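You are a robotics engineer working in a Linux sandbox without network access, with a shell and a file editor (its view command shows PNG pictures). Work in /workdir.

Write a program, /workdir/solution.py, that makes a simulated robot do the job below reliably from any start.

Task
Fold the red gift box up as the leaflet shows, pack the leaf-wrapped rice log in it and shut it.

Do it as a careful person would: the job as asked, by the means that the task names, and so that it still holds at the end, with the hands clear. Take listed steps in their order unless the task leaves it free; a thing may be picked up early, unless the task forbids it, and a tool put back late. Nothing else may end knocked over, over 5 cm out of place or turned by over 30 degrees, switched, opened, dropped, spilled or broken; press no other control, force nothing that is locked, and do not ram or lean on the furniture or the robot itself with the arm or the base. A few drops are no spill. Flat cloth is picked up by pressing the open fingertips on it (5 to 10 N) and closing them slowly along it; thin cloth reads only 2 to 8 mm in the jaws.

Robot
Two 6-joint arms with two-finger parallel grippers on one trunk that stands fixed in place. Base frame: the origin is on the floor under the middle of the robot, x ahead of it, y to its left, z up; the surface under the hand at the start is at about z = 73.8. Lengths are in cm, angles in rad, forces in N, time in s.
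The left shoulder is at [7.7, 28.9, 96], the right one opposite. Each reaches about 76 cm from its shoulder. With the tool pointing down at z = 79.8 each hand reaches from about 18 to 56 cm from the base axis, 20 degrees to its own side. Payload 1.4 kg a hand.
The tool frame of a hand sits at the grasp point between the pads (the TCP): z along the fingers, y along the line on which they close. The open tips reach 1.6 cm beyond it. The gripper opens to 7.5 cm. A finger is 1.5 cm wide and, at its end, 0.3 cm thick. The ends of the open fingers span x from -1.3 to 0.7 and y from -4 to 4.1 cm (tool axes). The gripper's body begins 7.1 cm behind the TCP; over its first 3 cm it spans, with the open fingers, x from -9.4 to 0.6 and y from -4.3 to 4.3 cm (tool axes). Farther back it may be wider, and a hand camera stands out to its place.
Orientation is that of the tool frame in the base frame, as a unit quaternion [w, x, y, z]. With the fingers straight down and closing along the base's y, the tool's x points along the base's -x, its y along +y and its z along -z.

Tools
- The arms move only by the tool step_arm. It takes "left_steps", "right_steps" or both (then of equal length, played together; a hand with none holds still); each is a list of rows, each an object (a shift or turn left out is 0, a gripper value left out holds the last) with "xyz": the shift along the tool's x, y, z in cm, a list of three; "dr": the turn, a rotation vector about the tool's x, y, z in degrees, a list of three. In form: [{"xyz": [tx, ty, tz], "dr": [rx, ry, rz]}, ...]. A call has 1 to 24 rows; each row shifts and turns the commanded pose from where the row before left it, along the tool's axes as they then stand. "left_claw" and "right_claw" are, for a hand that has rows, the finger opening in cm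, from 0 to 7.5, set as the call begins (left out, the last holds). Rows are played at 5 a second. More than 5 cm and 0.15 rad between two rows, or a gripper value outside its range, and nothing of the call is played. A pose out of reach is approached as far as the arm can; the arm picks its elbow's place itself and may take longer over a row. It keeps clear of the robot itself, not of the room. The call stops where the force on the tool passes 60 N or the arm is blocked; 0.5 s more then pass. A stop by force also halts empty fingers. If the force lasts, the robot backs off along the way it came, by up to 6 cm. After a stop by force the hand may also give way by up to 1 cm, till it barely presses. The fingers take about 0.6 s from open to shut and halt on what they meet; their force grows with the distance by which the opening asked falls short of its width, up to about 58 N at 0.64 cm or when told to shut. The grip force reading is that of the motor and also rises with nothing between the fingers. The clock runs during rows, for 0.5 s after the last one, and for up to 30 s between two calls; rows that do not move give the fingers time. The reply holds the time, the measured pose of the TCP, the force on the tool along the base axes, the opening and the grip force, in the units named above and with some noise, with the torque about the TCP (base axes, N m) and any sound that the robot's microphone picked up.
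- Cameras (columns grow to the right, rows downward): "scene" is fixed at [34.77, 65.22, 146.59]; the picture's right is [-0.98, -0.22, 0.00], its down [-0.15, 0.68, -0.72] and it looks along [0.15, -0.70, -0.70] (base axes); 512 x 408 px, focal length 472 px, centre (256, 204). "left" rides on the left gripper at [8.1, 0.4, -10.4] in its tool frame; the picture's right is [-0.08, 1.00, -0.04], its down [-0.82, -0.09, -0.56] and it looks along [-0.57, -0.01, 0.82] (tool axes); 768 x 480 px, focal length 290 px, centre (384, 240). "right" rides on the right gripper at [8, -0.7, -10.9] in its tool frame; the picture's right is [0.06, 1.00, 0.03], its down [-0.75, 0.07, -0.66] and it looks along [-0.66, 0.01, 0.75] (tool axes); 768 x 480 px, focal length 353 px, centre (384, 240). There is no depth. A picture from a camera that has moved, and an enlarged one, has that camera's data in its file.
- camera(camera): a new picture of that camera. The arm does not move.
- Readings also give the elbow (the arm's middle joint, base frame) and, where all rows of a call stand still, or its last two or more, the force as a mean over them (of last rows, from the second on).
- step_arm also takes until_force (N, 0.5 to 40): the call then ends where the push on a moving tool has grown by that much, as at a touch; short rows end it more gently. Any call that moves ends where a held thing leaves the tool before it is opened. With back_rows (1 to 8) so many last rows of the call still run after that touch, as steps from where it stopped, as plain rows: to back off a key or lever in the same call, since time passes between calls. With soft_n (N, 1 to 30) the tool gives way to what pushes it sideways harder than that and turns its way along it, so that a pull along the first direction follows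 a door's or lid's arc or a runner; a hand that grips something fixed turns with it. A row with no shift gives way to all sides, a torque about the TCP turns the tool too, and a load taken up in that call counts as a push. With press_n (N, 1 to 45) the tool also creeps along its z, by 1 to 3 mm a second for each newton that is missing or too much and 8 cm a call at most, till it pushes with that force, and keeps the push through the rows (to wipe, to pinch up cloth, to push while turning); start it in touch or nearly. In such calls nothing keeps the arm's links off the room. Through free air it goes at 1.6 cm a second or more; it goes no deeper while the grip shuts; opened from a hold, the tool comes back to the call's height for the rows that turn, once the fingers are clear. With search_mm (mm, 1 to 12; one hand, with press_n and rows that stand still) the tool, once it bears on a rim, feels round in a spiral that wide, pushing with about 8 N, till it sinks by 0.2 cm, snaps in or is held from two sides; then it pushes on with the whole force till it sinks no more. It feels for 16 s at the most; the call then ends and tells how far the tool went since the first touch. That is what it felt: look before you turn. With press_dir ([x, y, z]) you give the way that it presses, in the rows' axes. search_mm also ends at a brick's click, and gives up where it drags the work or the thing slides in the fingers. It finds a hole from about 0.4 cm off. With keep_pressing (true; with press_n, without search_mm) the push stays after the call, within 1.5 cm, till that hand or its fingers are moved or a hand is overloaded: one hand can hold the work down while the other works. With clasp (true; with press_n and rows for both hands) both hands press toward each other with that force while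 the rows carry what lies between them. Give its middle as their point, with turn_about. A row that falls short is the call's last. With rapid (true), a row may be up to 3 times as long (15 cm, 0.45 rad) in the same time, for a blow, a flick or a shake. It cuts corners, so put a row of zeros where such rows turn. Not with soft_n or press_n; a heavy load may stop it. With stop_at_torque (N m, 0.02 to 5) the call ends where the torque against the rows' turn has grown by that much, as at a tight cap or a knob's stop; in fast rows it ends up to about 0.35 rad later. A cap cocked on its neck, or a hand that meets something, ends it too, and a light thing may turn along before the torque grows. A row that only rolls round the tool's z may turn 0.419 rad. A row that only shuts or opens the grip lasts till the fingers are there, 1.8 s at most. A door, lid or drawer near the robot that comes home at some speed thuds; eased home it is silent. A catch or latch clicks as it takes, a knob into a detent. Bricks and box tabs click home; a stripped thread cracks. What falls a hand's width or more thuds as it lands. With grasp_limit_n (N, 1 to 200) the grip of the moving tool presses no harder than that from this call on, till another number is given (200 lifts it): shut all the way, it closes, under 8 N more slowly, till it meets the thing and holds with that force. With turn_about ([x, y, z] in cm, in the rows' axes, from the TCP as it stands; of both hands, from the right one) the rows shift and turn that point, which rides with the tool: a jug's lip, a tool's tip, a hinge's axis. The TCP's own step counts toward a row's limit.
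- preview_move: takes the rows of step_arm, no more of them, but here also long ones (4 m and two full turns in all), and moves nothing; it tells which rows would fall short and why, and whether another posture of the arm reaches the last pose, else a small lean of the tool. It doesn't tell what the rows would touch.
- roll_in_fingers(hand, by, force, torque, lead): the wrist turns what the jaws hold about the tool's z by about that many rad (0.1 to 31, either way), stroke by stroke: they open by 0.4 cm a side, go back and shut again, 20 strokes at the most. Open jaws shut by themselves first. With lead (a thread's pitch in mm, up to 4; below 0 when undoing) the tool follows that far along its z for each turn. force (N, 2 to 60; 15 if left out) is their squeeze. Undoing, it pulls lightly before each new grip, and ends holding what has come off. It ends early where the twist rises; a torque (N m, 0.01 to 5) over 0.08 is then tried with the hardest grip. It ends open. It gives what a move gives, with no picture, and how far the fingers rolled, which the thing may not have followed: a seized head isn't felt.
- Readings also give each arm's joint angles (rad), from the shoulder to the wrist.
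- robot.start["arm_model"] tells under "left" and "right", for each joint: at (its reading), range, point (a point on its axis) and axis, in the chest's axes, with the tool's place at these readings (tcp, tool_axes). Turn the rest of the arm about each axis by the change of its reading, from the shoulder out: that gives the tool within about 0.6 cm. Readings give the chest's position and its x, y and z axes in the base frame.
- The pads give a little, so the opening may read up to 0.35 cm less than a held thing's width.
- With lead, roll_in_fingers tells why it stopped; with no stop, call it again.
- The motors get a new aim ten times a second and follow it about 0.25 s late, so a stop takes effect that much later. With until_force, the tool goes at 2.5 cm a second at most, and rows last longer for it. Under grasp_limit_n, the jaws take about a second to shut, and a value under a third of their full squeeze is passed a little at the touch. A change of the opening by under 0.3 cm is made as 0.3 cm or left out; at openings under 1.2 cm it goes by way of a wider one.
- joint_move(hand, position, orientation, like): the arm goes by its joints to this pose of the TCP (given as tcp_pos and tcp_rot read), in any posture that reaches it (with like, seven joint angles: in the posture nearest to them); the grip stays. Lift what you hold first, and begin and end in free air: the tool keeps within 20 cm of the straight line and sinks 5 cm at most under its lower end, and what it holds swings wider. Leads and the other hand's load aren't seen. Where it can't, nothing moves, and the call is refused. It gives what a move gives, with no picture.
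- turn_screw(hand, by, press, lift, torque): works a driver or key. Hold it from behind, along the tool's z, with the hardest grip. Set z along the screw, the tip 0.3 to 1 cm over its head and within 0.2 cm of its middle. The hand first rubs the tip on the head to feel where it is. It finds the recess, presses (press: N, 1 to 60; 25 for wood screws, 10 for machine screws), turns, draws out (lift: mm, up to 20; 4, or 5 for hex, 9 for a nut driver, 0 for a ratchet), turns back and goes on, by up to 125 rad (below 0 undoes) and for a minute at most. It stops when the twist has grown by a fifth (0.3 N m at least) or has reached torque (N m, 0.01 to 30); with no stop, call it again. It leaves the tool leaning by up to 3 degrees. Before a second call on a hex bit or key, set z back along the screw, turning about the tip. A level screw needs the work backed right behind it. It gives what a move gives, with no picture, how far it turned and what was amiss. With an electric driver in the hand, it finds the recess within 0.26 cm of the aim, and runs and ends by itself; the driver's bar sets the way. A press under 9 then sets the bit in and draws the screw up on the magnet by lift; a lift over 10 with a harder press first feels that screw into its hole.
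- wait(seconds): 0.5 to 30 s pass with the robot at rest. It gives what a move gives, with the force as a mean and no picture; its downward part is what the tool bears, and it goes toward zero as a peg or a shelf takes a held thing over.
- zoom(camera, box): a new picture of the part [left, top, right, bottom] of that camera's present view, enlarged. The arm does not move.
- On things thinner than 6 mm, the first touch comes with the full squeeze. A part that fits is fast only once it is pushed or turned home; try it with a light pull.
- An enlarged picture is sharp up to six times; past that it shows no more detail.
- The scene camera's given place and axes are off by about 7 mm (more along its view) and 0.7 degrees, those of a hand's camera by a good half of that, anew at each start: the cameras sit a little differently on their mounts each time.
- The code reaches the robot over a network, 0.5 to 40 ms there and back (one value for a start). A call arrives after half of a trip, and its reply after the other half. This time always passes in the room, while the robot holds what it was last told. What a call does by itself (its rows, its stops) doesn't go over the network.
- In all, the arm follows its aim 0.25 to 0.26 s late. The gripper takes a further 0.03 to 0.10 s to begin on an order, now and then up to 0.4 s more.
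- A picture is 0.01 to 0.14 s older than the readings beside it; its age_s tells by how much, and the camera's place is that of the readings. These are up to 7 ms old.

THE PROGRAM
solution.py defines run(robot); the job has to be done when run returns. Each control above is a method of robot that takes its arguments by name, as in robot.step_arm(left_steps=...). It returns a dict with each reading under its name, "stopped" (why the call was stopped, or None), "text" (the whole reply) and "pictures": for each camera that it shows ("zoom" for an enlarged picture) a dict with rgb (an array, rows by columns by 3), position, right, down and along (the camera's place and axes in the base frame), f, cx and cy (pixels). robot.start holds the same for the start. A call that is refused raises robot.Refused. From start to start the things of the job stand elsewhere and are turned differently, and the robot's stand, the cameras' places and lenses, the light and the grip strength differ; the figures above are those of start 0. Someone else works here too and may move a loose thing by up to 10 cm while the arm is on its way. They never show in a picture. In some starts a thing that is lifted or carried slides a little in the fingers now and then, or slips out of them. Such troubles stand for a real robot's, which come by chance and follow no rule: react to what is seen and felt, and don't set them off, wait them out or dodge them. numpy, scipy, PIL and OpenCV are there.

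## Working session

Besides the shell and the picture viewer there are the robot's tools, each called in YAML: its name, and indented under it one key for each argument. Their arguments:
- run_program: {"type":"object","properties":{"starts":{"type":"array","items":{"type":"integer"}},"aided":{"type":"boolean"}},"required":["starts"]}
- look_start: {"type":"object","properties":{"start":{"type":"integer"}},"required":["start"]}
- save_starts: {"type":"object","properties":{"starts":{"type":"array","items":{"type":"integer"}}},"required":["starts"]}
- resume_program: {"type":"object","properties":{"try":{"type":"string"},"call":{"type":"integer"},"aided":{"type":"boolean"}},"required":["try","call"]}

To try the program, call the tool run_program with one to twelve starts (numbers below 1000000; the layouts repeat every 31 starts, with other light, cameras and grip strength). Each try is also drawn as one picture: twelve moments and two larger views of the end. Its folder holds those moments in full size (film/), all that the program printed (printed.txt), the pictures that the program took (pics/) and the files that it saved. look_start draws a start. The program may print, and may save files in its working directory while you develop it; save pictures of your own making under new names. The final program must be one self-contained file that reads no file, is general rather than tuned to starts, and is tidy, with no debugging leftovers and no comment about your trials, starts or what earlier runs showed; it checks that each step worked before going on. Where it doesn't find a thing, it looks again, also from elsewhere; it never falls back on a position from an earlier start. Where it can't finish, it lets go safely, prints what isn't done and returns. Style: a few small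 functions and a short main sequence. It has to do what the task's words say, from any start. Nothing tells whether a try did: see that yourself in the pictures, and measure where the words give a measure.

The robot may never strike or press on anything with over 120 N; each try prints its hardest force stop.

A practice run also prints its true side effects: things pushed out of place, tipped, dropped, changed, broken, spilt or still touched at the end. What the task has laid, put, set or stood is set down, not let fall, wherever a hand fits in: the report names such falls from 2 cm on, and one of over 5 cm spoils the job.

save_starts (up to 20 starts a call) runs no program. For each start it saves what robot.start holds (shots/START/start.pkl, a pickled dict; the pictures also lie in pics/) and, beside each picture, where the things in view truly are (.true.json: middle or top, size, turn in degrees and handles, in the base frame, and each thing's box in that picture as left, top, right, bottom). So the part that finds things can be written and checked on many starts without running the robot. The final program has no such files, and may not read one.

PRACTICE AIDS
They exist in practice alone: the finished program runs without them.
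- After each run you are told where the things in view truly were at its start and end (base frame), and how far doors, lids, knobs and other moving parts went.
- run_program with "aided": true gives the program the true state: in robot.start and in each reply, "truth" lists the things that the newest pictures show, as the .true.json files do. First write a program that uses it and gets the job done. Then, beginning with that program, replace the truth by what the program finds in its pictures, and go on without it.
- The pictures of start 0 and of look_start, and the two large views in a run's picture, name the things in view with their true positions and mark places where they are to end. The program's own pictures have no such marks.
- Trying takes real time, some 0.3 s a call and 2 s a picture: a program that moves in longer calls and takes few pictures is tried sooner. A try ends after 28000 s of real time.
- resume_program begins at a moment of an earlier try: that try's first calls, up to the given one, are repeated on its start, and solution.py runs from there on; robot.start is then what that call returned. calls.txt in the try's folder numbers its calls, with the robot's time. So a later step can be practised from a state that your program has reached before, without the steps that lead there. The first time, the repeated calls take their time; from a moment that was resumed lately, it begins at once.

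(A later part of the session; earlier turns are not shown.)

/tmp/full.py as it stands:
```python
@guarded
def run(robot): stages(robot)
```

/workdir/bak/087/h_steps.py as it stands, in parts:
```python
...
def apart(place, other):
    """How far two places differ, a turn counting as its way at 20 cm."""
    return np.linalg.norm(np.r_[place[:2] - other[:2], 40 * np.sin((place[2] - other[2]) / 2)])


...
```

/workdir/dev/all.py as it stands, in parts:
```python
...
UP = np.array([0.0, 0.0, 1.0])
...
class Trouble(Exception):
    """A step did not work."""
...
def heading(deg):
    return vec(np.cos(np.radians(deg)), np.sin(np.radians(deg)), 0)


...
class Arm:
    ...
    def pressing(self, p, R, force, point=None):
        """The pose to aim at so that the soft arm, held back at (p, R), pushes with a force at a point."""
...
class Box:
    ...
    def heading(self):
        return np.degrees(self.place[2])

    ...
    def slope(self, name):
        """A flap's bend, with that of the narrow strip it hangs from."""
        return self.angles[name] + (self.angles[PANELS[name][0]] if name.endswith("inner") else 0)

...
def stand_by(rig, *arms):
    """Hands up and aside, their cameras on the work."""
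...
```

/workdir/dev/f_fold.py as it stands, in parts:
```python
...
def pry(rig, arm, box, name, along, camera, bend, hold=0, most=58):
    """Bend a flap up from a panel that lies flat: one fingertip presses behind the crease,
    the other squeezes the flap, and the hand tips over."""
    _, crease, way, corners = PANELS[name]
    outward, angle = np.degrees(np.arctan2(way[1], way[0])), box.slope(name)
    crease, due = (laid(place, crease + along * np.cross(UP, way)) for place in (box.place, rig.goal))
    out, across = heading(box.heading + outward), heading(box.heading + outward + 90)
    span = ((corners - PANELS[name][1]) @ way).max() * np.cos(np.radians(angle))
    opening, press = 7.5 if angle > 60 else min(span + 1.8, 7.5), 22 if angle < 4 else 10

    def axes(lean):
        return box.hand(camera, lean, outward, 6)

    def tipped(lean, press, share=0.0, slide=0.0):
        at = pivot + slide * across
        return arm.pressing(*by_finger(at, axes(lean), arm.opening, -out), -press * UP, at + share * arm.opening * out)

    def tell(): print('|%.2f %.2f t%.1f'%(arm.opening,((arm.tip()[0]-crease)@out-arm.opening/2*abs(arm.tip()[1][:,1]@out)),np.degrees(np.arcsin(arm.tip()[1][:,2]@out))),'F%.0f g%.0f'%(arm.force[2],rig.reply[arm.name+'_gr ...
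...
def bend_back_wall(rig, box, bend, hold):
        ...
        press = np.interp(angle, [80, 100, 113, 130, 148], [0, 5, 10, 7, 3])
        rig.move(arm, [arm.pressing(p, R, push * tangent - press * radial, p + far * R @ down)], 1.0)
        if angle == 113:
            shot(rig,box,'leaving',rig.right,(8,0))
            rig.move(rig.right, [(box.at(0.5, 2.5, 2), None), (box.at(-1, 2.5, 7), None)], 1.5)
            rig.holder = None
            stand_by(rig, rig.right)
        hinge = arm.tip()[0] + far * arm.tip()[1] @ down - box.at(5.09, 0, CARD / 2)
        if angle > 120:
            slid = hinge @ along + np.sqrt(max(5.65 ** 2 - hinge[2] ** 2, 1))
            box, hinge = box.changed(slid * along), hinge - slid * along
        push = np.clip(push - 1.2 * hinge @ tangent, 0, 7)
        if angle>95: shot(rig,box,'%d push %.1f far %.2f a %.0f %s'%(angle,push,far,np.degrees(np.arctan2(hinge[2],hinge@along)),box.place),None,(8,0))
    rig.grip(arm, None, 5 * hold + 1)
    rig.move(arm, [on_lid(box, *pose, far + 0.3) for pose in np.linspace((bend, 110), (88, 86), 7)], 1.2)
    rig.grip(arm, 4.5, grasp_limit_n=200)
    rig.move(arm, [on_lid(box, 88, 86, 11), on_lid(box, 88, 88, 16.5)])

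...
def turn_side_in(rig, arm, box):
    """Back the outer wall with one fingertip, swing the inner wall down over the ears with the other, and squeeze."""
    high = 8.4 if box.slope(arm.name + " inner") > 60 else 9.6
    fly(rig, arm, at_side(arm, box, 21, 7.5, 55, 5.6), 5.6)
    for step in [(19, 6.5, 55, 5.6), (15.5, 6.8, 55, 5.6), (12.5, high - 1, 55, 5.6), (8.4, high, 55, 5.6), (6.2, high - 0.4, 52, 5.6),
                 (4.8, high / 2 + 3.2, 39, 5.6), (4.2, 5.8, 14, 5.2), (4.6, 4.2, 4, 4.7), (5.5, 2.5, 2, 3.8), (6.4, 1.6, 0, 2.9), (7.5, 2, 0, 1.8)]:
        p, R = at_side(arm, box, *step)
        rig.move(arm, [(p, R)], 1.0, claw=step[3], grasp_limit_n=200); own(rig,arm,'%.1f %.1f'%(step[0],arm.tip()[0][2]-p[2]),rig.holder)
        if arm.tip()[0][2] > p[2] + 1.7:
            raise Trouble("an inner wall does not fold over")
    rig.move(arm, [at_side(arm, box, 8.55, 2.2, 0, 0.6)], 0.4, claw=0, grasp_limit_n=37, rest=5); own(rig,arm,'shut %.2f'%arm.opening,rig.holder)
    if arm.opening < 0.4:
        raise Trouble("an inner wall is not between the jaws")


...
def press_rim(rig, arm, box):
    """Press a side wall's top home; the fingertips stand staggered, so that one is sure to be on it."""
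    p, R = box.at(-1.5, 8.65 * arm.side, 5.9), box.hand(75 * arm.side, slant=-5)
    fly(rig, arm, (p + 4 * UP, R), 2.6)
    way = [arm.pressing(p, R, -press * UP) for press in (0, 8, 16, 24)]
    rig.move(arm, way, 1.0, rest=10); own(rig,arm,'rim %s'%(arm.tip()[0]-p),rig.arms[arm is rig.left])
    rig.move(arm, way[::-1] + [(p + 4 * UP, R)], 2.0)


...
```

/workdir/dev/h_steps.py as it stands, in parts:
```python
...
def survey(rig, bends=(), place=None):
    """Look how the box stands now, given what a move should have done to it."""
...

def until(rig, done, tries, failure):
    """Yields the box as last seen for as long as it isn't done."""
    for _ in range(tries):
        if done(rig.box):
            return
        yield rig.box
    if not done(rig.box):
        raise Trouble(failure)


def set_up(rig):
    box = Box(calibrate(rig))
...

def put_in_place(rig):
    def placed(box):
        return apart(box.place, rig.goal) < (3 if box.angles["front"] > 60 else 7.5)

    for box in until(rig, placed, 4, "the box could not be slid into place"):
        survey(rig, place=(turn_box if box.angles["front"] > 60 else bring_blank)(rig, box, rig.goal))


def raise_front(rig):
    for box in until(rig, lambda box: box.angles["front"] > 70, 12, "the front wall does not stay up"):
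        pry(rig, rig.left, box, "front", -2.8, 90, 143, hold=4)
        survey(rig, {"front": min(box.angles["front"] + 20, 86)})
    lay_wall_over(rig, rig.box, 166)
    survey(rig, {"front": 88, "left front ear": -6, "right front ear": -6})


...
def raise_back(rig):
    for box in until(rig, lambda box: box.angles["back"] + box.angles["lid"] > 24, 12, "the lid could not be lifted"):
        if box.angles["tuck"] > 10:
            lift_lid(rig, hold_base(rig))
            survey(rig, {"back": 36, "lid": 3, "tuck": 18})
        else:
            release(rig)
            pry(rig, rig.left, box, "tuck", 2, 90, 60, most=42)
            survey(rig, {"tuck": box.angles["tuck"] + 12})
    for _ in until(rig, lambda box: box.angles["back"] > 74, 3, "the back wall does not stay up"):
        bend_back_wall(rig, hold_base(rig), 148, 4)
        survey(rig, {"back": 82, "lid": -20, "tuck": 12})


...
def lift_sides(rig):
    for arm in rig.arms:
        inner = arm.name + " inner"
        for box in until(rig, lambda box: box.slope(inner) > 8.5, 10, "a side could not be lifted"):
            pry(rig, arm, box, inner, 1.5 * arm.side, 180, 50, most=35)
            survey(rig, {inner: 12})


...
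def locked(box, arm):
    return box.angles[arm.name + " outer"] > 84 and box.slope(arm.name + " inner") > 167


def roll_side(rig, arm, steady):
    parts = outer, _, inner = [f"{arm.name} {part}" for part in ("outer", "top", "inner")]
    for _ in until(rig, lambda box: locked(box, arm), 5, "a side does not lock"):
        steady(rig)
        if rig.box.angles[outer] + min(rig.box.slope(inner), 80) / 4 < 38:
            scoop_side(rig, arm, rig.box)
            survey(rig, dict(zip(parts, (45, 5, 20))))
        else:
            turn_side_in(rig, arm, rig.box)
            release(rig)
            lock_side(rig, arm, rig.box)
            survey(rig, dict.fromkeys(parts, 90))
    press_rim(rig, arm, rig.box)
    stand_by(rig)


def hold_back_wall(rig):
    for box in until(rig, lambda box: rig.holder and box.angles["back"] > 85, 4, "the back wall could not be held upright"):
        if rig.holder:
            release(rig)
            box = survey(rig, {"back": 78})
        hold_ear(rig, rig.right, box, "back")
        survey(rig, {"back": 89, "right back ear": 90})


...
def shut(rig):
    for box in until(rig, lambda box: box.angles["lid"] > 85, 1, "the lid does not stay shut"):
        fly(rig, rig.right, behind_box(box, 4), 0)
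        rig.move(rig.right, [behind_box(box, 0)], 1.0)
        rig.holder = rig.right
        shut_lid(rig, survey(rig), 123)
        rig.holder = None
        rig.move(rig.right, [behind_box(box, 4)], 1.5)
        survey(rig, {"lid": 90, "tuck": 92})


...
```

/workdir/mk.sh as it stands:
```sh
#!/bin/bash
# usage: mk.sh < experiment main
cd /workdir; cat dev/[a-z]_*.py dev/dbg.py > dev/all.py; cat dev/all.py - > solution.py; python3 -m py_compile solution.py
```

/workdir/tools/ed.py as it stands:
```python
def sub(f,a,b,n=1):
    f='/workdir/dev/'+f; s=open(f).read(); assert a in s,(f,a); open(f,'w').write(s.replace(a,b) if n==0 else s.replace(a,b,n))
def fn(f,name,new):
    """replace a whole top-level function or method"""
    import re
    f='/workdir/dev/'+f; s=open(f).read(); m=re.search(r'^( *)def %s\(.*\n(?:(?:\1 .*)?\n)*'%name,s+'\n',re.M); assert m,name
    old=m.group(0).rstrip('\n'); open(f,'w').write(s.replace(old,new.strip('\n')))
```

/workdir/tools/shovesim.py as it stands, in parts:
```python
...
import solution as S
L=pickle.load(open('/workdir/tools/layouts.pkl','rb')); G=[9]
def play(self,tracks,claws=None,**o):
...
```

```bash
cd /workdir && cat > /tmp/e2.py <<'E'
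import sys; sys.path.insert(0,'/workdir/tools')
from ed import *
F='f_fold.py'
sub(F,'''    opening, press = 7.5 if angle > 60 else min(span + 1.8, 7.5), 22 if angle < 4 else 10
''','''    flat = angle < 9
    opening, press = 7.5 if angle > 60 else min(span + 1.8, 7.5), 22 if flat else 10
''')
sub(F,'if angle < 4','if flat',0)
sub(F,'''    high = 8.4 if box.slope(arm.name + " inner") > 60 else 9.6
''','')
sub(F,'''[(19, 6.5, 55, 5.6), (15.5, 6.8, 55, 5.6), (12.5, high - 1, 55, 5.6), (8.4, high, 55, 5.6), (6.2, high - 0.4, 52, 5.6),
                 (4.8, high / 2 + 3.2, 39, 5.6), (4.2''','''[(19, 6.5, 55, 5.6), (14.3, 6.6, 55, 5.6), (11.7, 7.9, 55, 5.6), (8.4, 8.4, 55, 5.6), (6.7, 7.9, 52, 5.6),
                 (5.3, 7.2, 39, 5.6), (4.2''')
sub(F,'''        if angle > 120:
            slid''','''        if angle == 112 and hinge @ along > 1.2:
            raise Trouble("the back wall does not follow the lid")
        if angle > 120:
            slid''')
sub(F,'''    way = [arm.pressing(p, R, -press * UP) for press in (0, 8, 16, 24)]''','''    way = [arm.pressing(p, R, -press * (UP + 0.15 * heading(box.heading + 90 * arm.side))) for press in (0, 8, 16, 24)]''')
H='h_steps.py'
fn(H,'until','''
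def until(rig, done, tries, failure):
    """Yields the box as last seen, kept near its place, for as long as it isn't done."""
    for _ in range(tries):
        if done(rig.box):
            return
        put_in_place(rig, 3)
        yield rig.box
    if not done(rig.box):
        raise Trouble(failure)
''')
fn(H,'put_in_place','''
def put_in_place(rig, slack=0):
    """Slide the box back if it has strayed from where the hands can work on it."""
    for _ in range(5):
        walled = rig.box.angles["front"] > 60
        if rig.holder or apart(rig.box.place, rig.goal) < slack + (3 if walled else 7.5):
            return
        survey(rig, place=(turn_box if walled else bring_blank)(rig, rig.box, rig.goal))
    raise Trouble("the box could not be slid into place")
''')
sub(H,'box.angles["front"] > 70, 12,','box.angles["front"] > 70, 16,')
sub(H,'> 24, 12,','> 24, 16,')
sub(H,'> 8.5, 10,','> 8.5, 14,')
sub(H,'box.angles["back"] > 85, 4','box.angles["back"] > 80, 4')
sub(H,'''    press_rim(rig, arm, rig.box)
    stand_by(rig)
''','''    press_rim(rig, arm, rig.box)
    if not locked(survey(rig, dict.fromkeys(parts, 90)), arm):
        raise Trouble("a side has come undone")
''')
sub(H,'box.angles["lid"] > 85, 1','box.angles["lid"] > 78, 1')
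E
python3 /tmp/e2.py && ./mk.sh < /tmp/full.py && diff bak/090/f_fold.py dev/f_fold.py | grep '^>' | cut -c1-170; grep -h "survey" runs/090_start*/log.txt | grep -o "{.*}" | tr ' {}' '\n\n\n' | grep -E "^B" | sort | uniq -c | sort -rn | head -30 | awk '{printf "%s ",$2}'
```

```text
>     flat = angle < 9
>     opening, press = 7.5 if angle > 60 else min(span + 1.8, 7.5), 22 if flat else 10
>     landing = arm.pressing(p, axes(-1.5), -press * UP, p - opening / 4 * out) if flat else arm.pressing(p, axes(-1.5), -5 * UP)
>     rig.grip(arm, 0, grasp_limit_n=7 if flat else 4)
>         way = [tipped(-1.5, press, share) for share in np.linspace(0.25, 0, 14) if flat]
>         way += [tipped(lean, np.interp(lean, [10, 40], [press, 10])) for lean in np.r_[-1.5:6:0.35 if flat else 2, 8:top:3.5, top]]
>         if angle == 112 and hinge @ along > 1.2:
>             raise Trouble("the back wall does not follow the lid")
>     for step in [(19, 6.5, 55, 5.6), (14.3, 6.6, 55, 5.6), (11.7, 7.9, 55, 5.6), (8.4, 8.4, 55, 5.6), (6.7, 7.9, 52, 5.6),
>                  (5.3, 7.2, 39, 5.6), (4.2, 5.8, 14, 5.2), (4.6, 4.2, 4, 4.7), (5.5, 2.5, 2, 3.8), (6.4, 1.6, 0, 2.9), (7.5, 2, 0, 1.8)]:
>     way = [arm.pressing(p, R, -press * (UP + 0.15 * heading(box.heading + 90 * arm.side))) for press in (0, 8, 16, 24)]
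B?:79>95 B:90>71 B:90>19 B:5>-7 B:5>-6 B:5>-5 B:4>-5 B:4>-4 
```

```bash
cd /workdir && python3 - <<'E'
import sys; sys.path.insert(0,'/workdir/tools')
from ed import *
sub('h_steps.py','walled = rig.box.angles["front"] > 60','walled = rig.box.angles["front"] > 70 or rig.box.angles["back"] > 50')
E
./mk.sh < /tmp/full.py && tail -4 solution.py && mkdir -p bak/091 && cp dev/*.py bak/091/
```

```text
        save(rig,step.__name__)
        if step.__name__==last: break
@guarded
def run(robot): stages(robot)
```

run_program:
  starts: [27,7,5,6,8,10,11,12,14,15,16,18]
  aided: true

```text
start 27: the program ran to its end; ended at 1307 s after 709 calls; force stops 0; side effects: none; picture: runs/091_start27/film.png
truly, at the start (base frame, cm): red gift box middle [55.3, 8.5, 73.6], turned 121.0 degrees; leaf-wrapped rice log middle [67.9, -16.1, 75.6], turned 73.0 degrees; red gift box inside top [55.0, 8.3, 73.7], turned 121.0 degrees; red gift box right back ear middle [42.9, 13.9, 73.6], turned to -0.0 degrees (shut 90.0, open 0.0); red gift box right lid wing middle [36.3, 9.1, 73.6], turned to -0.0 degrees (shut 90.0, open 0.0); red gift box right inner wall middle [45.9, 23.9, 73.6], turned to -0.0 degrees (shut 90.0, open 0.0); red gift box right wall top middle [47.5, 21.3, 73.6], turned to -0.0 degrees (shut 90.0, open 0.0); red gift box right outer wall middle [49.1, 18.7, 73.6], turned to 0.0 degrees (shut 90.0, open 0.0); red gift box lid middle [41.8, 0.3, 73.6], turned to -0.0 degrees (shut 90.0, open 0.0); red gift box back wall middle [48.5, 4.4, 73.6], turned to -0.0 degrees (shut 90.0, open 0.0); glass with sweet milk middle [47.7, -47.3, 77.3], turned -102.0 degrees; red gift box right front ear middle [56.2, 22.0, 73.6], turned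 to 0.0 degrees (shut 90.0, open 0.0); red gift box tuck flap middle [35.4, -3.6, 73.5], turned to 0.0 degrees (shut 90.0, open 0.0); red gift box front wall middle [62.1, 12.6, 73.6], turned to -0.0 degrees (shut 90.0, open 0.0); red gift box left lid wing middle [47.1, -8.6, 73.6], turned to -0.0 degrees (shut 90.0, open 0.0); filter chamber middle [57.2, -42.3, 75.9], turned -85.0 degrees
truly, at the end (base frame, cm): red gift box middle [47.1, 2.5, 73.6], turned 60.0 degrees; leaf-wrapped rice log middle [64.8, -19.3, 75.6], turned 130.0 degrees; red gift box inside top [46.7, 2.7, 73.7], turned 60.0 degrees; red gift box tuck flap middle [26.9, 14.2, 73.6], turned to 0.0 degrees (shut 90.0, open 0.0); red gift box right lid wing middle [38.5, 19.5, 73.6], turned to 0.0 degrees (shut 90.0, open 0.0); red gift box left inner wall middle [38.1, -13.1, 73.6], turned to -0.0 degrees (shut 90.0, open 0.0); red gift box lid middle [33.4, 10.4, 73.6], turned to -0.0 degrees (shut 90.0, open 0.0); red gift box left wall top middle [39.6, -10.5, 73.6], turned to -0.0 degrees (shut 90.0, open 0.0); red gift box right back ear middle [45.9, 16.0, 73.6], turned to 0.0 degrees (shut 90.0, open 0.0); red gift box left outer wall middle [41.1, -7.8, 73.6], turned to 0.0 degrees (shut 90.0, open 0.0); red gift box back wall middle [40.2, 6.5, 73.6], turned to 0.0 degrees (shut 90.0, open 0.0); red gift box left back ear middle [34.8, -3.1, 73.6], turned to 0.0 degrees (shut 90.0, open 0.0); red gift box left lid wing middle [28.1, 1.5, 73.6], turned to 0.0 degrees (shut 90.0, open 0.0); red gift box left front ear middle [48.3, -10.9, 73.6], turned to 0.0 degrees (shut 90.0, open 0.0); glass with sweet milk middle [47.7, -47.3, 77.3], turned -102.0 degrees; red gift box right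 outer wall middle [53.0, 12.9, 73.6], turned to 0.0 degrees (shut 90.0, open 0.0)
truly, parts that move: red gift box right back ear turns from 90 (shut) to 0 (open) degrees: -0 at the start, -0 to -0 on the way, 0 at the end; red gift box right lid wing turns from 90 (shut) to 0 (open) degrees: -0 at the start, -0 to -0 on the way, 0 at the end; red gift box right inner wall turns from 90 (shut) to 0 (open) degrees: -0 at the start, -0 to -0 on the way, 0 at the end; red gift box right wall top turns from 90 (shut) to 0 (open) degrees: -0 at the start, -0 to -0 on the way, 0 at the end; red gift box right outer wall turns from 90 (shut) to 0 (open) degrees: 0 at the start, 0 to 0 on the way, 0 at the end; red gift box lid turns from 90 (shut) to 0 (open) degrees: -0 at the start, -0 to -0 on the way, -0 at the end; red gift box back wall turns from 90 (shut) to 0 (open) degrees: -0 at the start, -0 to -0 on the way, 0 at the end; red gift box right front ear turns from 90 (shut) to 0 (open) degrees: 0 at the start, 0 to 0 on the way, 0 at the end

start 7: the program ran to its end; ended at 1986 s after 1418 calls; force stops 0; side effects: none; picture: runs/091_start7/film.png
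truly, at the start (base frame, cm): red gift box middle [57.2, 23.4, 75.1], turned 79.0 degrees; leaf-wrapped rice log middle [67.1, -1.6, 77.2], turned 101.0 degrees; red gift box inside top [56.8, 23.4, 75.2], turned 79.0 degrees; glass with sweet milk middle [45.4, -50.0, 79.2], turned -34.0 degrees; red gift box tuck flap middle [34.3, 27.9, 75.1], turned to 0.0 degrees (shut 90.0, open 0.0); red gift box left lid wing middle [39.5, 16.3, 75.1], turned to -0.0 degrees (shut 90.0, open 0.0); red gift box lid middle [41.7, 26.5, 75.1], turned to -0.0 degrees (shut 90.0, open 0.0); red gift box back wall middle [49.4, 24.9, 75.1], turned to -0.0 degrees (shut 90.0, open 0.0); filter chamber middle [53.3, -37.3, 77.7], turned -35.0 degrees; red gift box left back ear middle [47.4, 14.0, 75.1], turned to -0.0 degrees (shut 90.0, open 0.0); red gift box right lid wing middle [43.6, 36.6, 75.1], turned to -0.0 degrees (shut 90.0, open 0.0); red gift box right back ear middle [51.7, 35.7, 75.1], turned to -0.0 degrees (shut 90.0, open 0.0); red gift box left outer wall middle [54.8, 11.6, 75.1], turned to 0.0 degrees (shut 90.0, open 0.0); red gift box left wall top middle [54.2, 8.6, 75.1], turned to -0.0 degrees (shut 90.0, open 0.0); red gift box left inner wall middle [53.6, 5.7, 75.1], turned to -0.0 degrees (shut 90.0, open 0.0); red gift box right outer wall middle [59.5, 35.1, 75.1], turned to -0.0 degrees (shut 90.0, open 0.0)
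truly, at the end (base frame, cm): red gift box middle [41.5, 5.2, 75.1], turned -81.0 degrees; leaf-wrapped rice log middle [65.8, -17.7, 77.2], turned 131.0 degrees; red gift box inside top [41.8, 5.3, 75.2], turned -81.0 degrees; red gift box left lid wing middle [46.7, 16.6, 85.5], turned to -0.0 degrees (shut 90.0, open 0.0); red gift box left wall top middle [40.0, 14.0, 80.8], turned to 84.9 degrees (shut 90.0, open 0.0); red gift box left front ear middle [37.1, 13.5, 77.8], turned to 89.9 degrees (shut 90.0, open 0.0); red gift box left outer wall middle [40.0, 14.2, 77.9], turned to 89.6 degrees (shut 90.0, open 0.0); red gift box left inner wall middle [40.1, 13.7, 78.0], turned to 94.4 degrees (shut 90.0, open 0.0); red gift box tuck flap middle [50.7, 6.7, 92.5], turned to 9.4 degrees (shut 90.0, open 0.0); red gift box lid middle [48.3, 6.4, 85.4], turned to -23.2 degrees (shut 90.0, open 0.0); red gift box front wall middle [36.3, 4.4, 77.9], turned to 88.5 degrees (shut 90.0, open 0.0); red gift box right wall top middle [43.5, -7.2, 79.8], turned to 40.9 degrees (shut 90.0, open 0.0); red gift box right inner wall middle [43.0, -4.5, 80.7], turned to 73.5 degrees (shut 90.0, open 0.0); red gift box right front ear middle [40.0, -4.0, 77.8], turned to 89.9 degrees (shut 90.0, open 0.0); red gift box right lid wing middle [50.0, -3.9, 85.5], turned to 0.1 degrees (shut 90.0, open 0.0); red gift box right outer wall middle [43.2, -5.5, 77.3], turned to 51.8 degrees (shut 90.0, open 0.0)
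truly, parts that move: red gift box tuck flap turns from 90 (shut) to 0 (open) degrees: 0 at the start, 0 to 20.6 on the way, 9.4 at the end; red gift box left lid wing turns from 90 (shut) to 0 (open) degrees: -0 at the start, -0 to -0 on the way, -0 at the end; red gift box lid turns from 90 (shut) to 0 (open) degrees: -0 at the start, -51.1 to 8.9 on the way, -23.2 at the end; red gift box back wall turns from 90 (shut) to 0 (open) degrees: -0 at the start, -1 to 144.1 on the way, 90.9 at the end; red gift box left back ear turns from 90 (shut) to 0 (open) degrees: -0 at the start, -7.4 to 167.5 on the way, 89.9 at the end; red gift box right lid wing turns from 90 (shut) to 0 (open) degrees: -0 at the start, -0 to 0.1 on the way, 0.1 at the end; red gift box right back ear turns from 90 (shut) to 0 (open) degrees: -0 at the start, -7.4 to 164.4 on the way, 89.3 at the end; red gift box left outer wall turns from 90 (shut) to 0 (open) degrees: 0 at the start, -0.7 to 90.5 on the way, 89.6 at the end

start 5: the program ran to its end; ended at 1325 s after 805 calls; force stops 0; side effects: none; picture: runs/091_start5/film.png
truly, at the start (base frame, cm): red gift box middle [43.8, 6.5, 73.2], turned -95.0 degrees; leaf-wrapped rice log middle [69.2, -15.1, 75.3], turned 52.0 degrees; red gift box inside top [44.2, 6.5, 73.3], turned -95.0 degrees; red gift box front wall middle [35.9, 7.2, 73.2], turned to -0.0 degrees (shut 90.0, open 0.0); red gift box left front ear middle [37.1, 18.2, 73.2], turned to -0.0 degrees (shut 90.0, open 0.0); red gift box left outer wall middle [44.9, 18.4, 73.2], turned to -0.0 degrees (shut 90.0, open 0.0); red gift box left wall top middle [45.2, 21.5, 73.2], turned to -0.0 degrees (shut 90.0, open 0.0); red gift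 box right front ear middle [35.1, -3.8, 73.2], turned to -0.0 degrees (shut 90.0, open 0.0); red gift box left inner wall middle [45.4, 24.5, 73.2], turned to -0.0 degrees (shut 90.0, open 0.0); red gift box right outer wall middle [42.7, -5.4, 73.2], turned to -0.0 degrees (shut 90.0, open 0.0); red gift box back wall middle [51.7, 5.8, 73.2], turned to -0.0 degrees (shut 90.0, open 0.0); red gift box left back ear middle [52.6, 16.8, 73.2], turned to -0.0 degrees (shut 90.0, open 0.0); red gift box right wall top middle [42.4, -8.5, 73.2], turned to -0.0 degrees (shut 90.0, open 0.0); glass with sweet milk middle [42.3, -58.1, 77.0], turned -67.0 degrees; filter chamber middle [46.5, -50.6, 75.6], turned -91.0 degrees; red gift box right back ear middle [50.6, -5.2, 73.2], turned to -0.0 degrees (shut 90.0, open 0.0)
truly, at the end (base frame, cm): red gift box left wall top middle [41.7, 12.3, 78.9], turned to 90.8 degrees (shut 90.0, open 0.0); red gift box left outer wall middle [41.7, 12.5, 76.1], turned to 89.5 degrees (shut 90.0, open 0.0); red gift box left lid wing middle [41.6, 11.5, 76.6], turned to 94.6 degrees (shut 90.0, open 0.0); red gift box left inner wall middle [41.7, 12.0, 76.1], turned to 88.5 degrees (shut 90.0, open 0.0); red gift box right wall top middle [41.0, -5.5, 78.9], turned to 94.9 degrees (shut 90.0, open 0.0); red gift box right outer wall middle [41.0, -5.7, 76.1], turned to 89.6 degrees (shut 90.0, open 0.0); red gift box front wall middle [36.2, 3.6, 76.0], turned to 89.2 degrees (shut 90.0, open 0.0); red gift box lid middle [41.3, 3.4, 78.7], turned to 91.1 degrees (shut 90.0, open 0.0); red gift box right lid wing middle [41.0, -4.7, 76.6], turned to 94.0 degrees (shut 90.0, open 0.0); red gift box tuck flap middle [36.4, 3.6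, 75.9], turned to 88.4 degrees (shut 90.0, open 0.0); red gift box right inner wall middle [41.0, -5.2, 76.1], turned to 84.4 degrees (shut 90.0, open 0.0); red gift box back wall middle [46.4, 3.2, 76.1], turned to 91.3 degrees (shut 90.0, open 0.0); filter chamber middle [46.5, -50.6, 75.6], turned -91.0 degrees; glass with sweet milk middle [42.3, -58.1, 77.0], turned -67.0 degrees
truly, parts that move: red gift box front wall turns from 90 (shut) to 0 (open) degrees: -0 at the start, -0 to 148.1 on the way, 89.2 at the end; red gift box left front ear turns from 90 (shut) to 0 (open) degrees: -0 at the start, -24.8 to 172 on the way, 89.8 at the end; red gift box left outer wall turns from 90 (shut) to 0 (open) degrees: -0 at the start, -1.4 to 90.6 on the way, 89.5 at the end; red gift box left wall top turns from 90 (shut) to 0 (open) degrees: -0 at the start, -4 to 94.5 on the way, 90.8 at the end; red gift box right front ear turns from 90 (shut) to 0 (open) degrees: -0 at the start, -24.8 to 172 on the way, 90 at the end; red gift box left inner wall turns from 90 (shut) to 0 (open) degrees: -0 at the start, -0.2 to 127.7 on the way, 88.5 at the end; red gift box right outer wall turns from 90 (shut) to 0 (open) degrees: -0 at the start, -0.1 to 90.5 on the way, 89.6 at the end; red gift box back wall turns from 90 (shut) to 0 (open) degrees: -0 at the start, -1.1 to 145.4 on the way, 91.3 at the end

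start 6: the program ran to its end; ended at 1279 s after 760 calls; force stops 0; side effects: none; picture: runs/091_start6/film.png
truly, at the start (base frame, cm): red gift box middle [39.5, 6.3, 73.5], turned -115.0 degrees; leaf-wrapped rice log middle [57.0, -15.2, 75.6], turned -130.0 degrees; red gift box inside top [39.8, 6.1, 73.6], turned -115.0 degrees; red gift box right inner wall middle [31.9, -10.1, 73.5], turned to -0.0 degrees (shut 90.0, open 0.0); red gift box right wall top middle [33.2, -7.4, 73.5], turned to -0.0 degrees (shut 90.0, open 0.0); red gift box right outer wall middle [34.5, -4.6, 73.5], turned to 0.0 degrees (shut 90.0, open 0.0); red gift box right front ear middle [27.8, -0.5, 73.5], turned to -0.0 degrees (shut 90.0, open 0.0); red gift box right back ear middle [41.9, -7.0, 73.5], turned to -0.0 degrees (shut 90.0, open 0.0); red gift box front wall middle [32.3, 9.6, 73.5], turned to -0.0 degrees (shut 90.0, open 0.0); red gift box left front ear middle [37.1, 19.6, 73.5], turned to -0.0 degrees (shut 90.0, open 0.0); red gift box right lid wing middle [49.6, -9.8, 73.5], turned to -0.0 degrees (shut 90.0, open 0.0); red gift box left outer wall middle [44.5, 17.1, 73.5], turned to 0.0 degrees (shut 90.0, open 0.0); red gift box left wall top middle [45.8, 19.9, 73.5], turned to -0.0 degrees (shut 90.0, open 0.0); red gift box back wall middle [46.7, 2.9, 73.5], turned to 0.0 degrees (shut 90.0, open 0.0); red gift box left inner wall middle [47.1, 22.7, 73.5], turned to -0.0 degrees (shut 90.0, open 0.0); red gift box left back ear middle [51.2, 13.0, 73.5], turned to -0.0 degrees (shut 90.0, open 0.0)
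truly, at the end (base frame, cm): red gift box middle [41.5, 5.0, 73.5], turned -89.0 degrees; red gift box left wall top middle [41.2, 13.9, 79.2], turned to 92.2 degrees (shut 90.0, open 0.0); red gift box left lid wing middle [41.2, 13.1, 76.8], turned to 93.2 degrees (shut 90.0, open 0.0); red gift box left outer wall middle [41.2, 14.1, 76.3], turned to 89.5 degrees (shut 90.0, open 0.0); red gift box left inner wall middle [41.3, 13.6, 76.4], turned to 87.1 degrees (shut 90.0, open 0.0); filter chamber middle [35.3, -42.5, 76.0], turned -76.0 degrees; red gift box lid middle [41.5, 5.0, 78.9], turned to 91.1 degrees (shut 90.0, open 0.0); red gift box front wall middle [36.3, 4.9, 76.3], turned to 89.1 degrees (shut 90.0, open 0.0); red gift box tuck flap middle [36.5, 4.9, 76.2], turned to 88.4 degrees (shut 90.0, open 0.0); red gift box right wall top middle [41.7, -3.9, 79.2], turned to 92.4 degrees (shut 90.0, open 0.0); red gift box right outer wall middle [41.7, -4.1, 76.3], turned to 89.5 degrees (shut 90.0, open 0.0); red gift box right lid wing middle [41.6, -3.1, 76.8], turned to 95.0 degrees (shut 90.0, open 0.0); red gift box right inner wall middle [41.7, -3.6, 76.4], turned to 86.8 degrees (shut 90.0, open 0.0); red gift box back wall middle [46.5, 5.1, 76.3], turned to 91.3 degrees (shut 90.0, open 0.0); glass with sweet milk middle [37.1, -54.7, 77.5], turned -61.0 degrees
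truly, parts that move: red gift box right inner wall turns from 90 (shut) to 0 (open) degrees: -0 at the start, -0 to 105.4 on the way, 86.8 at the end; red gift box right wall top turns from 90 (shut) to 0 (open) degrees: -0 at the start, -1 to 103.2 on the way, 92.4 at the end; red gift box right outer wall turns from 90 (shut) to 0 (open) degrees: 0 at the start, -0.1 to 90.5 on the way, 89.5 at the end; red gift box right front ear turns from 90 (shut) to 0 (open) degrees: -0 at the start, -24.7 to 172 on the way, 89.7 at the end; red gift box right back ear turns from 90 (shut) to 0 (open) degrees: -0 at the start, -12.7 to 165.7 on the way, 89.5 at the end; red gift box front wall turns from 90 (shut) to 0 (open) degrees: -0 at the start, -0 to 148.1 on the way, 89.1 at the end; red gift box left front ear turns from 90 (shut) to 0 (open) degrees: -0 at the start, -24.7 to 172 on the way, 89.6 at the end; red gift box right lid wing turns from 90 (shut) to 0 (open) degrees: -0 at the start, -0.5 to 163 on the way, 95 at the end

start 8: the program ran to its end; ended at 1092 s after 694 calls; force stops 0; side effects: rice log broken; picture: runs/091_start8/film.png
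truly, at the start (base frame, cm): red gift box middle [33.5, 9.3, 74.0], turned -85.0 degrees; leaf-wrapped rice log middle [54.9, -6.5, 76.1], turned -104.0 degrees; red gift box inside top [33.9, 9.3, 74.1], turned -85.0 degrees; red gift box left outer wall middle [32.4, 21.2, 74.0], turned to -0.0 degrees (shut 90.0, open 0.0); red gift box left wall top middle [32.1, 24.2, 74.0], turned to -0.0 degrees (shut 90.0, open 0.0); red gift box left inner wall middle [31.9, 27.2, 74.0], turned to -0.0 degrees (shut 90.0, open 0.0); red gift box left back ear middle [40.2, 21.0, 74.0], turned to 0.0 degrees (shut 90.0, open 0.0); red gift box left front ear middle [24.7, 19.6, 74.0], turned to -0.0 degrees (shut 90.0, open 0.0); red gift box back wall middle [41.4, 10.0, 74.0], turned to -0.0 degrees (shut 90.0, open 0.0); red gift box left lid wing middle [48.4, 21.0, 74.0], turned to 0.0 degrees (shut 90.0, open 0.0); red gift box front wall middle [25.6, 8.6, 74.0], turned to 0.0 degrees (shut 90.0, open 0.0); glass with sweet milk middle [38.2, -46.9, 77.9], turned -87.0 degrees; red gift box lid middle [49.2, 10.7, 74.0], turned to -0.0 degrees (shut 90.0, open 0.0); filter chamber middle [40.9, -37.7, 76.5], turned -86.0 degrees; red gift box right outer wall middle [34.5, -2.6, 74.0], turned to -0.0 degrees (shut 90.0, open 0.0); red gift box right back ear middle [42.2, -1.1, 74.0], turned to 0.0 degrees (shut 90.0, open 0.0)
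truly, at the end (base frame, cm): red gift box middle [40.7, 3.4, 74.0], turned -92.0 degrees; red gift box left wall top middle [41.0, 12.2, 79.7], turned to 93.4 degrees (shut 90.0, open 0.0); red gift box left outer wall middle [41.0, 12.5, 76.9], turned to 89.5 degrees (shut 90.0, open 0.0); red gift box left lid wing middle [40.9, 11.5, 77.4], turned to 94.0 degrees (shut 90.0, open 0.0); red gift box left inner wall middle [40.9, 12.0, 76.9], turned to 85.9 degrees (shut 90.0, open 0.0); filter chamber middle [40.9, -37.7, 76.5], turned -86.0 degrees; red gift box right wall top middle [40.4, -5.5, 79.7], turned to 94.9 degrees (shut 90.0, open 0.0); red gift box lid middle [40.7, 3.4, 79.5], turned to 91.3 degrees (shut 90.0, open 0.0); red gift box right outer wall middle [40.4, -5.7, 76.9], turned to 89.6 degrees (shut 90.0, open 0.0); red gift box front wall middle [35.5, 3.5, 76.8], turned to 89.3 degrees (shut 90.0, open 0.0); red gift box tuck flap middle [35.7, 3.5, 76.7], turned to 88.2 degrees (shut 90.0, open 0.0); red gift box right lid wing middle [40.4, -4.7, 77.4], turned to 94.5 degrees (shut 90.0, open 0.0); red gift box right inner wall middle [40.4, -5.2, 76.9], turned to 84.4 degrees (shut 90.0, open 0.0); glass with sweet milk middle [38.2, -46.9, 77.9], turned -87.0 degrees; red gift box back wall middle [45.7, 3.2, 76.9], turned to 91.1 degrees (shut 90.0, open 0.0); filter plate middle [52.2, -42.5, 74.9], turned -86.0 degrees
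truly, parts that move: red gift box left outer wall turns from 90 (shut) to 0 (open) degrees: -0 at the start, -0.1 to 90.5 on the way, 89.5 at the end; red gift box left wall top turns from 90 (shut) to 0 (open) degrees: -0 at the start, -0 to 103.2 on the way, 93.4 at the end; red gift box left inner wall turns from 90 (shut) to 0 (open) degrees: -0 at the start, -0 to 106 on the way, 85.9 at the end; red gift box left back ear turns from 90 (shut) to 0 (open) degrees: 0 at the start, -8.1 to 162 on the way, 89.5 at the end; red gift box left front ear turns from 90 (shut) to 0 (open) degrees: -0 at the start, -24.4 to 172 on the way, 89.4 at the end; red gift box back wall turns from 90 (shut) to 0 (open) degrees: -0 at the start, -0.2 to 145.3 on the way, 91.1 at the end; red gift box left lid wing turns from 90 (shut) to 0 (open) degrees: 0 at the start, 0 to 162 on the way, 94 at the end; red gift box front wall turns from 90 (shut) to 0 (open) degrees: 0 at the start, 0 to 148 on the way, 89.3 at the end

start 10: the program ran to its end; ended at 1355 s after 873 calls; force stops 0; side effects: none; picture: runs/091_start10/film.png
truly, at the start (base frame, cm): red gift box middle [43.4, 14.4, 73.9], turned -57.0 degrees; leaf-wrapped rice log middle [57.0, -20.9, 76.0], turned 19.0 degrees; red gift box inside top [43.7, 14.6, 74.0], turned -57.0 degrees; glass with sweet milk middle [38.4, -48.1, 78.1], turned -32.0 degrees; filter chamber middle [47.7, -49.8, 76.6], turned -122.0 degrees; red gift box left front ear middle [30.8, 19.4, 73.9], turned to -0.0 degrees (shut 90.0, open 0.0); red gift box front wall middle [36.7, 10.1, 73.9], turned to -0.0 degrees (shut 90.0, open 0.0); red gift box left outer wall middle [36.9, 24.4, 73.9], turned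 to -0.0 degrees (shut 90.0, open 0.0); red gift box left wall top middle [35.2, 27.0, 73.9], turned to -0.0 degrees (shut 90.0, open 0.0); red gift box left inner wall middle [33.6, 29.5, 73.9], turned to -0.0 degrees (shut 90.0, open 0.0); filter plate middle [58.9, -56.3, 74.9], turned -69.0 degrees; red gift box left back ear middle [43.9, 27.9, 73.9], turned to -0.0 degrees (shut 90.0, open 0.0); red gift box right front ear middle [42.8, 0.9, 73.9], turned to -0.0 degrees (shut 90.0, open 0.0); red gift box back wall middle [50.0, 18.7, 73.9], turned to -0.0 degrees (shut 90.0, open 0.0); coffee serving tray middle [51.3, -74.6, 74.9], turned -99.0 degrees; red gift box right outer wall middle [49.8, 4.3, 73.9], turned to -0.0 degrees (shut 90.0, open 0.0)
truly, at the end (base frame, cm): red gift box left wall top middle [40.7, 12.4, 79.6], turned to 94.4 degrees (shut 90.0, open 0.0); red gift box left lid wing middle [40.6, 11.6, 77.2], turned to 93.9 degrees (shut 90.0, open 0.0); red gift box left outer wall middle [40.7, 12.6, 76.7], turned to 89.6 degrees (shut 90.0, open 0.0); red gift box left inner wall middle [40.7, 12.1, 76.8], turned to 84.9 degrees (shut 90.0, open 0.0); red gift box right wall top middle [39.2, -5.3, 79.6], turned to 94.5 degrees (shut 90.0, open 0.0); red gift box lid middle [39.9, 3.6, 79.4], turned to 91.1 degrees (shut 90.0, open 0.0); red gift box front wall middle [34.8, 4.0, 76.7], turned to 89.1 degrees (shut 90.0, open 0.0); red gift box right outer wall middle [39.2, -5.5, 76.7], turned to 89.6 degrees (shut 90.0, open 0.0); red gift box right lid wing middle [39.2, -4.5, 77.2], turned to 95.0 degrees (shut 90.0, open 0.0); red gift box right inner wall middle [39.2, -5.0, 76.8], turned to 84.8 degrees (shut 90.0, open 0.0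); glass with sweet milk middle [38.4, -48.1, 78.1], turned -32.0 degrees; red gift box back wall middle [45.0, 3.1, 76.7], turned to 91.3 degrees (shut 90.0, open 0.0); filter chamber middle [47.7, -49.8, 76.6], turned -122.0 degrees
truly, parts that move: red gift box left front ear turns from 90 (shut) to 0 (open) degrees: -0 at the start, -25 to 172 on the way, 89.6 at the end; red gift box front wall turns from 90 (shut) to 0 (open) degrees: -0 at the start, -0 to 148.2 on the way, 89.1 at the end; red gift box left outer wall turns from 90 (shut) to 0 (open) degrees: -0 at the start, -0.1 to 90.6 on the way, 89.6 at the end; red gift box left wall top turns from 90 (shut) to 0 (open) degrees: -0 at the start, -0.4 to 97 on the way, 94.4 at the end; red gift box left inner wall turns from 90 (shut) to 0 (open) degrees: -0 at the start, -0 to 106 on the way, 84.9 at the end; red gift box left back ear turns from 90 (shut) to 0 (open) degrees: -0 at the start, -10.1 to 164.7 on the way, 89.5 at the end; red gift box right front ear turns from 90 (shut) to 0 (open) degrees: -0 at the start, -25 to 172 on the way, 89.5 at the end; red gift box back wall turns from 90 (shut) to 0 (open) degrees: -0 at the start, -0.9 to 145.5 on the way, 91.3 at the end

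start 11: the program ran to its end; ended at 1087 s after 651 calls; force stops 0; side effects: rice log broken; picture: runs/091_start11/film.png
truly, at the start (base frame, cm): red gift box middle [40.0, 15.8, 74.1], turned -92.0 degrees; leaf-wrapped rice log middle [51.9, -12.9, 76.2], turned -5.0 degrees; red gift box inside top [40.4, 15.8, 74.2], turned -92.0 degrees; glass with sweet milk middle [33.7, -52.8, 78.4], turned -64.0 degrees; filter chamber middle [39.7, -34.9, 76.9], turned -110.0 degrees; red gift box left front ear middle [32.6, 27.1, 74.1], turned to -0.0 degrees (shut 90.0, open 0.0); red gift box left outer wall middle [40.4, 27.8, 74.1], turned to -0.0 degrees (shut 90.0, open 0.0); red gift box left wall top middle [40.5, 30.9, 74.1], turned to -0.0 degrees (shut 90.0, open 0.0); red gift box left inner wall middle [40.6, 33.9, 74.1], turned to -0.0 degrees (shut 90.0, open 0.0); red gift box front wall middle [32.1, 16.1, 74.1], turned to 0.0 degrees (shut 90.0, open 0.0); red gift box left back ear middle [48.2, 26.6, 74.1], turned to 0.0 degrees (shut 90.0, open 0.0); red gift box back wall middle [48.0, 15.6, 74.1], turned to -0.0 degrees (shut 90.0, open 0.0); red gift box left lid wing middle [56.3, 25.7, 74.1], turned to 0.0 degrees (shut 90.0, open 0.0); red gift box right front ear middle [31.9, 5.0, 74.1], turned to -0.0 degrees (shut 90.0, open 0.0); red gift box right outer wall middle [39.7, 3.9, 74.1], turned to -0.0 degrees (shut 90.0, open 0.0); red gift box lid middle [55.8, 15.3, 74.1], turned to -0.0 degrees (shut 90.0, open 0.0)
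truly, at the end (base frame, cm): red gift box middle [41.0, 1.5, 74.1], turned -92.0 degrees; red gift box left wall top middle [41.2, 10.4, 79.8], turned to 94.3 degrees (shut 90.0, open 0.0); filter chamber middle [39.7, -34.9, 76.9], turned -110.0 degrees; red gift box right wall top middle [40.7, -7.3, 79.8], turned to 94.5 degrees (shut 90.0, open 0.0); red gift box left outer wall middle [41.2, 10.6, 77.0], turned to 89.5 degrees (shut 90.0, open 0.0); red gift box left lid wing middle [41.1, 9.5, 77.5], turned to 96.6 degrees (shut 90.0, open 0.0); red gift box left inner wall middle [41.2, 10.1, 77.0], turned to 85.0 degrees (shut 90.0, open 0.0); red gift box right outer wall middle [40.7, -7.6, 77.0], turned to 89.6 degrees (shut 90.0, open 0.0); red gift box right lid wing middle [40.7, -6.5, 77.5], turned to 94.8 degrees (shut 90.0, open 0.0); red gift box right inner wall middle [40.7, -7.1, 77.0], turned to 84.8 degrees (shut 90.0, open 0.0); red gift box lid middle [40.9, 1.5, 79.6], turned to 91.1 degrees (shut 90.0, open 0.0); red gift box front wall middle [35.8, 1.7, 76.9], turned to 89.1 degrees (shut 90.0, open 0.0); red gift box tuck flap middle [36.0, 1.7, 76.8], turned to 88.5 degrees (shut 90.0, open 0.0); glass with sweet milk middle [33.7, -52.8, 78.4], turned -64.0 degrees; red gift box back wall middle [46.0, 1.4, 77.0], turned to 91.3 degrees (shut 90.0, open 0.0); filter plate middle [59.0, -44.0, 75.1], turned -49.0 degrees
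truly, parts that move: red gift box left front ear turns from 90 (shut) to 0 (open) degrees: -0 at the start, -20.1 to 172 on the way, 89.7 at the end; red gift box left outer wall turns from 90 (shut) to 0 (open) degrees: -0 at the start, -0.1 to 90.7 on the way, 89.5 at the end; red gift box left wall top turns from 90 (shut) to 0 (open) degrees: -0 at the start, -1.5 to 101.1 on the way, 94.3 at the end; red gift box left inner wall turns from 90 (shut) to 0 (open) degrees: -0 at the start, -0 to 107.9 on the way, 85 at the end; red gift box front wall turns from 90 (shut) to 0 (open) degrees: 0 at the start, 0 to 146.5 on the way, 89.1 at the end; red gift box left back ear turns from 90 (shut) to 0 (open) degrees: 0 at the start, -13.4 to 171 on the way, 89.5 at the end; red gift box back wall turns from 90 (shut) to 0 (open) degrees: -0 at the start, -0.5 to 147.1 on the way, 91.3 at the end; red gift box left lid wing turns from 90 (shut) to 0 (open) degrees: 0 at the start, 0 to 165.7 on the way, 96.6 at the end

start 12: the program ran to its end; ended at 1154 s after 722 calls; force stops 0; side effects: phin chamber was pushed out of place; picture: runs/091_start12/film.png
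truly, at the start (base frame, cm): red gift box middle [45.3, 14.3, 74.3], turned -17.0 degrees; leaf-wrapped rice log middle [67.2, -3.7, 76.4], turned 162.0 degrees; red gift box inside top [45.5, 14.7, 74.4], turned -17.0 degrees; glass with sweet milk middle [31.7, -39.8, 78.5], turned -69.0 degrees; red gift box left inner wall middle [28.1, 19.7, 74.3], turned to -0.0 degrees (shut 90.0, open 0.0); red gift box left wall top middle [31.0, 18.8, 74.3], turned to -0.0 degrees (shut 90.0, open 0.0); red gift box left outer wall middle [33.9, 17.8, 74.3], turned to -0.0 degrees (shut 90.0, open 0.0); red gift box left front ear middle [32.5, 10.1, 74.3], turned to -0.0 degrees (shut 90.0, open 0.0); red gift box left back ear middle [37.1, 25.0, 74.3], turned to -0.0 degrees (shut 90.0, open 0.0); filter chamber middle [45.3, -32.1, 77.0], turned -112.0 degrees; red gift box front wall middle [43.0, 6.7, 74.3], turned to -0.0 degrees (shut 90.0, open 0.0); red gift box left lid wing middle [40.2, 32.5, 74.3], turned to 0.0 degrees (shut 90.0, open 0.0); red gift box back wall middle [47.7, 21.9, 74.3], turned to -0.0 degrees (shut 90.0, open 0.0); coffee serving tray middle [47.5, -61.7, 75.4], turned -41.0 degrees; red gift box lid middle [50.0, 29.4, 74.3], turned to 0.0 degrees (shut 90.0, open 0.0); filter plate middle [58.2, -43.4, 75.3], turned -44.0 degrees
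truly, at the end (base frame, cm): red gift box left wall top middle [39.6, 12.8, 80.0], turned to 94.3 degrees (shut 90.0, open 0.0); glass with sweet milk middle [31.7, -39.8, 78.5], turned -69.0 degrees; red gift box left outer wall middle [39.6, 13.0, 77.2], turned to 89.5 degrees (shut 90.0, open 0.0); red gift box left lid wing middle [39.6, 12.0, 77.7], turned to 94.6 degrees (shut 90.0, open 0.0); red gift box left inner wall middle [39.6, 12.5, 77.2], turned to 85.0 degrees (shut 90.0, open 0.0); red gift box right wall top middle [39.4, -5.0, 80.0], turned to 95.6 degrees (shut 90.0, open 0.0); red gift box lid middle [39.5, 3.9, 79.8], turned to 91.2 degrees (shut 90.0, open 0.0); red gift box front wall middle [34.4, 4.0, 77.1], turned to 89.2 degrees (shut 90.0, open 0.0); red gift box right outer wall middle [39.4, -5.2, 77.2], turned to 89.6 degrees (shut 90.0, open 0.0); red gift box right lid wing middle [39.4, -4.2, 77.7], turned to 94.6 degrees (shut 90.0, open 0.0); red gift box right inner wall middle [39.4, -4.7, 77.2], turned to 83.6 degrees (shut 90.0, open 0.0); filter chamber middle [47.9, -37.6, 77.0], turned -146.0 degrees; red gift box back wall middle [44.6, 3.8, 77.2], turned to 91.2 degrees (shut 90.0, open 0.0); filter plate middle [58.2, -43.4, 75.3], turned -44.0 degrees
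truly, parts that move: red gift box left inner wall turns from 90 (shut) to 0 (open) degrees: -0 at the start, -0.1 to 106.1 on the way, 85 at the end; red gift box left wall top turns from 90 (shut) to 0 (open) degrees: -0 at the start, -0.2 to 96 on the way, 94.3 at the end; red gift box left outer wall turns from 90 (shut) to 0 (open) degrees: -0 at the start, -0.1 to 90.6 on the way, 89.5 at the end; red gift box left front ear turns from 90 (shut) to 0 (open) degrees: -0 at the start, -25.6 to 172 on the way, 89.5 at the end; red gift box left back ear turns from 90 (shut) to 0 (open) degrees: -0 at the start, -6 to 168 on the way, 89.5 at the end; red gift box front wall turns from 90 (shut) to 0 (open) degrees: -0 at the start, -0 to 148.4 on the way, 89.2 at the end; red gift box left lid wing turns from 90 (shut) to 0 (open) degrees: 0 at the start, 0 to 165.1 on the way, 94.6 at the end; red gift box back wall turns from 90 (shut) to 0 (open) degrees: -0 at the start, -0.3 to 143.1 on the way, 91.2 at the end

start 14: the program ran to its end; ended at 1251 s after 722 calls; force stops 0; side effects: none; picture: runs/091_start14/film.png
truly, at the start (base frame, cm): red gift box middle [49.0, 2.4, 73.9], turned 28.0 degrees; leaf-wrapped rice log middle [53.5, -17.8, 76.0], turned -115.0 degrees; red gift box inside top [48.9, 2.7, 74.0], turned 28.0 degrees; red gift box left front ear middle [42.9, -9.7, 73.9], turned to -0.0 degrees (shut 90.0, open 0.0); red gift box left inner wall middle [33.1, -6.1, 73.9], turned to -0.0 degrees (shut 90.0, open 0.0); red gift box left wall top middle [35.8, -4.7, 73.9], turned to -0.0 degrees (shut 90.0, open 0.0); red gift box left outer wall middle [38.5, -3.2, 73.9], turned to -0.0 degrees (shut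 90.0, open 0.0); red gift box left back ear middle [35.6, 4.1, 73.9], turned to -0.0 degrees (shut 90.0, open 0.0); red gift box front wall middle [52.8, -4.6, 73.9], turned to -0.0 degrees (shut 90.0, open 0.0); filter chamber middle [40.8, -48.2, 76.4], turned -81.0 degrees; red gift box tuck flap middle [38.1, 23.0, 73.9], turned to 0.0 degrees (shut 90.0, open 0.0); red gift box back wall middle [45.3, 9.4, 73.9], turned to -0.0 degrees (shut 90.0, open 0.0); red gift box left lid wing middle [32.4, 11.6, 73.9], turned to -0.0 degrees (shut 90.0, open 0.0); glass with sweet milk middle [36.3, -56.9, 77.9], turned -125.0 degrees; red gift box right front ear middle [62.5, 0.7, 73.9], turned to -0.0 degrees (shut 90.0, open 0.0); red gift box lid middle [41.6, 16.3, 73.9], turned to -0.0 degrees (shut 90.0, open 0.0)
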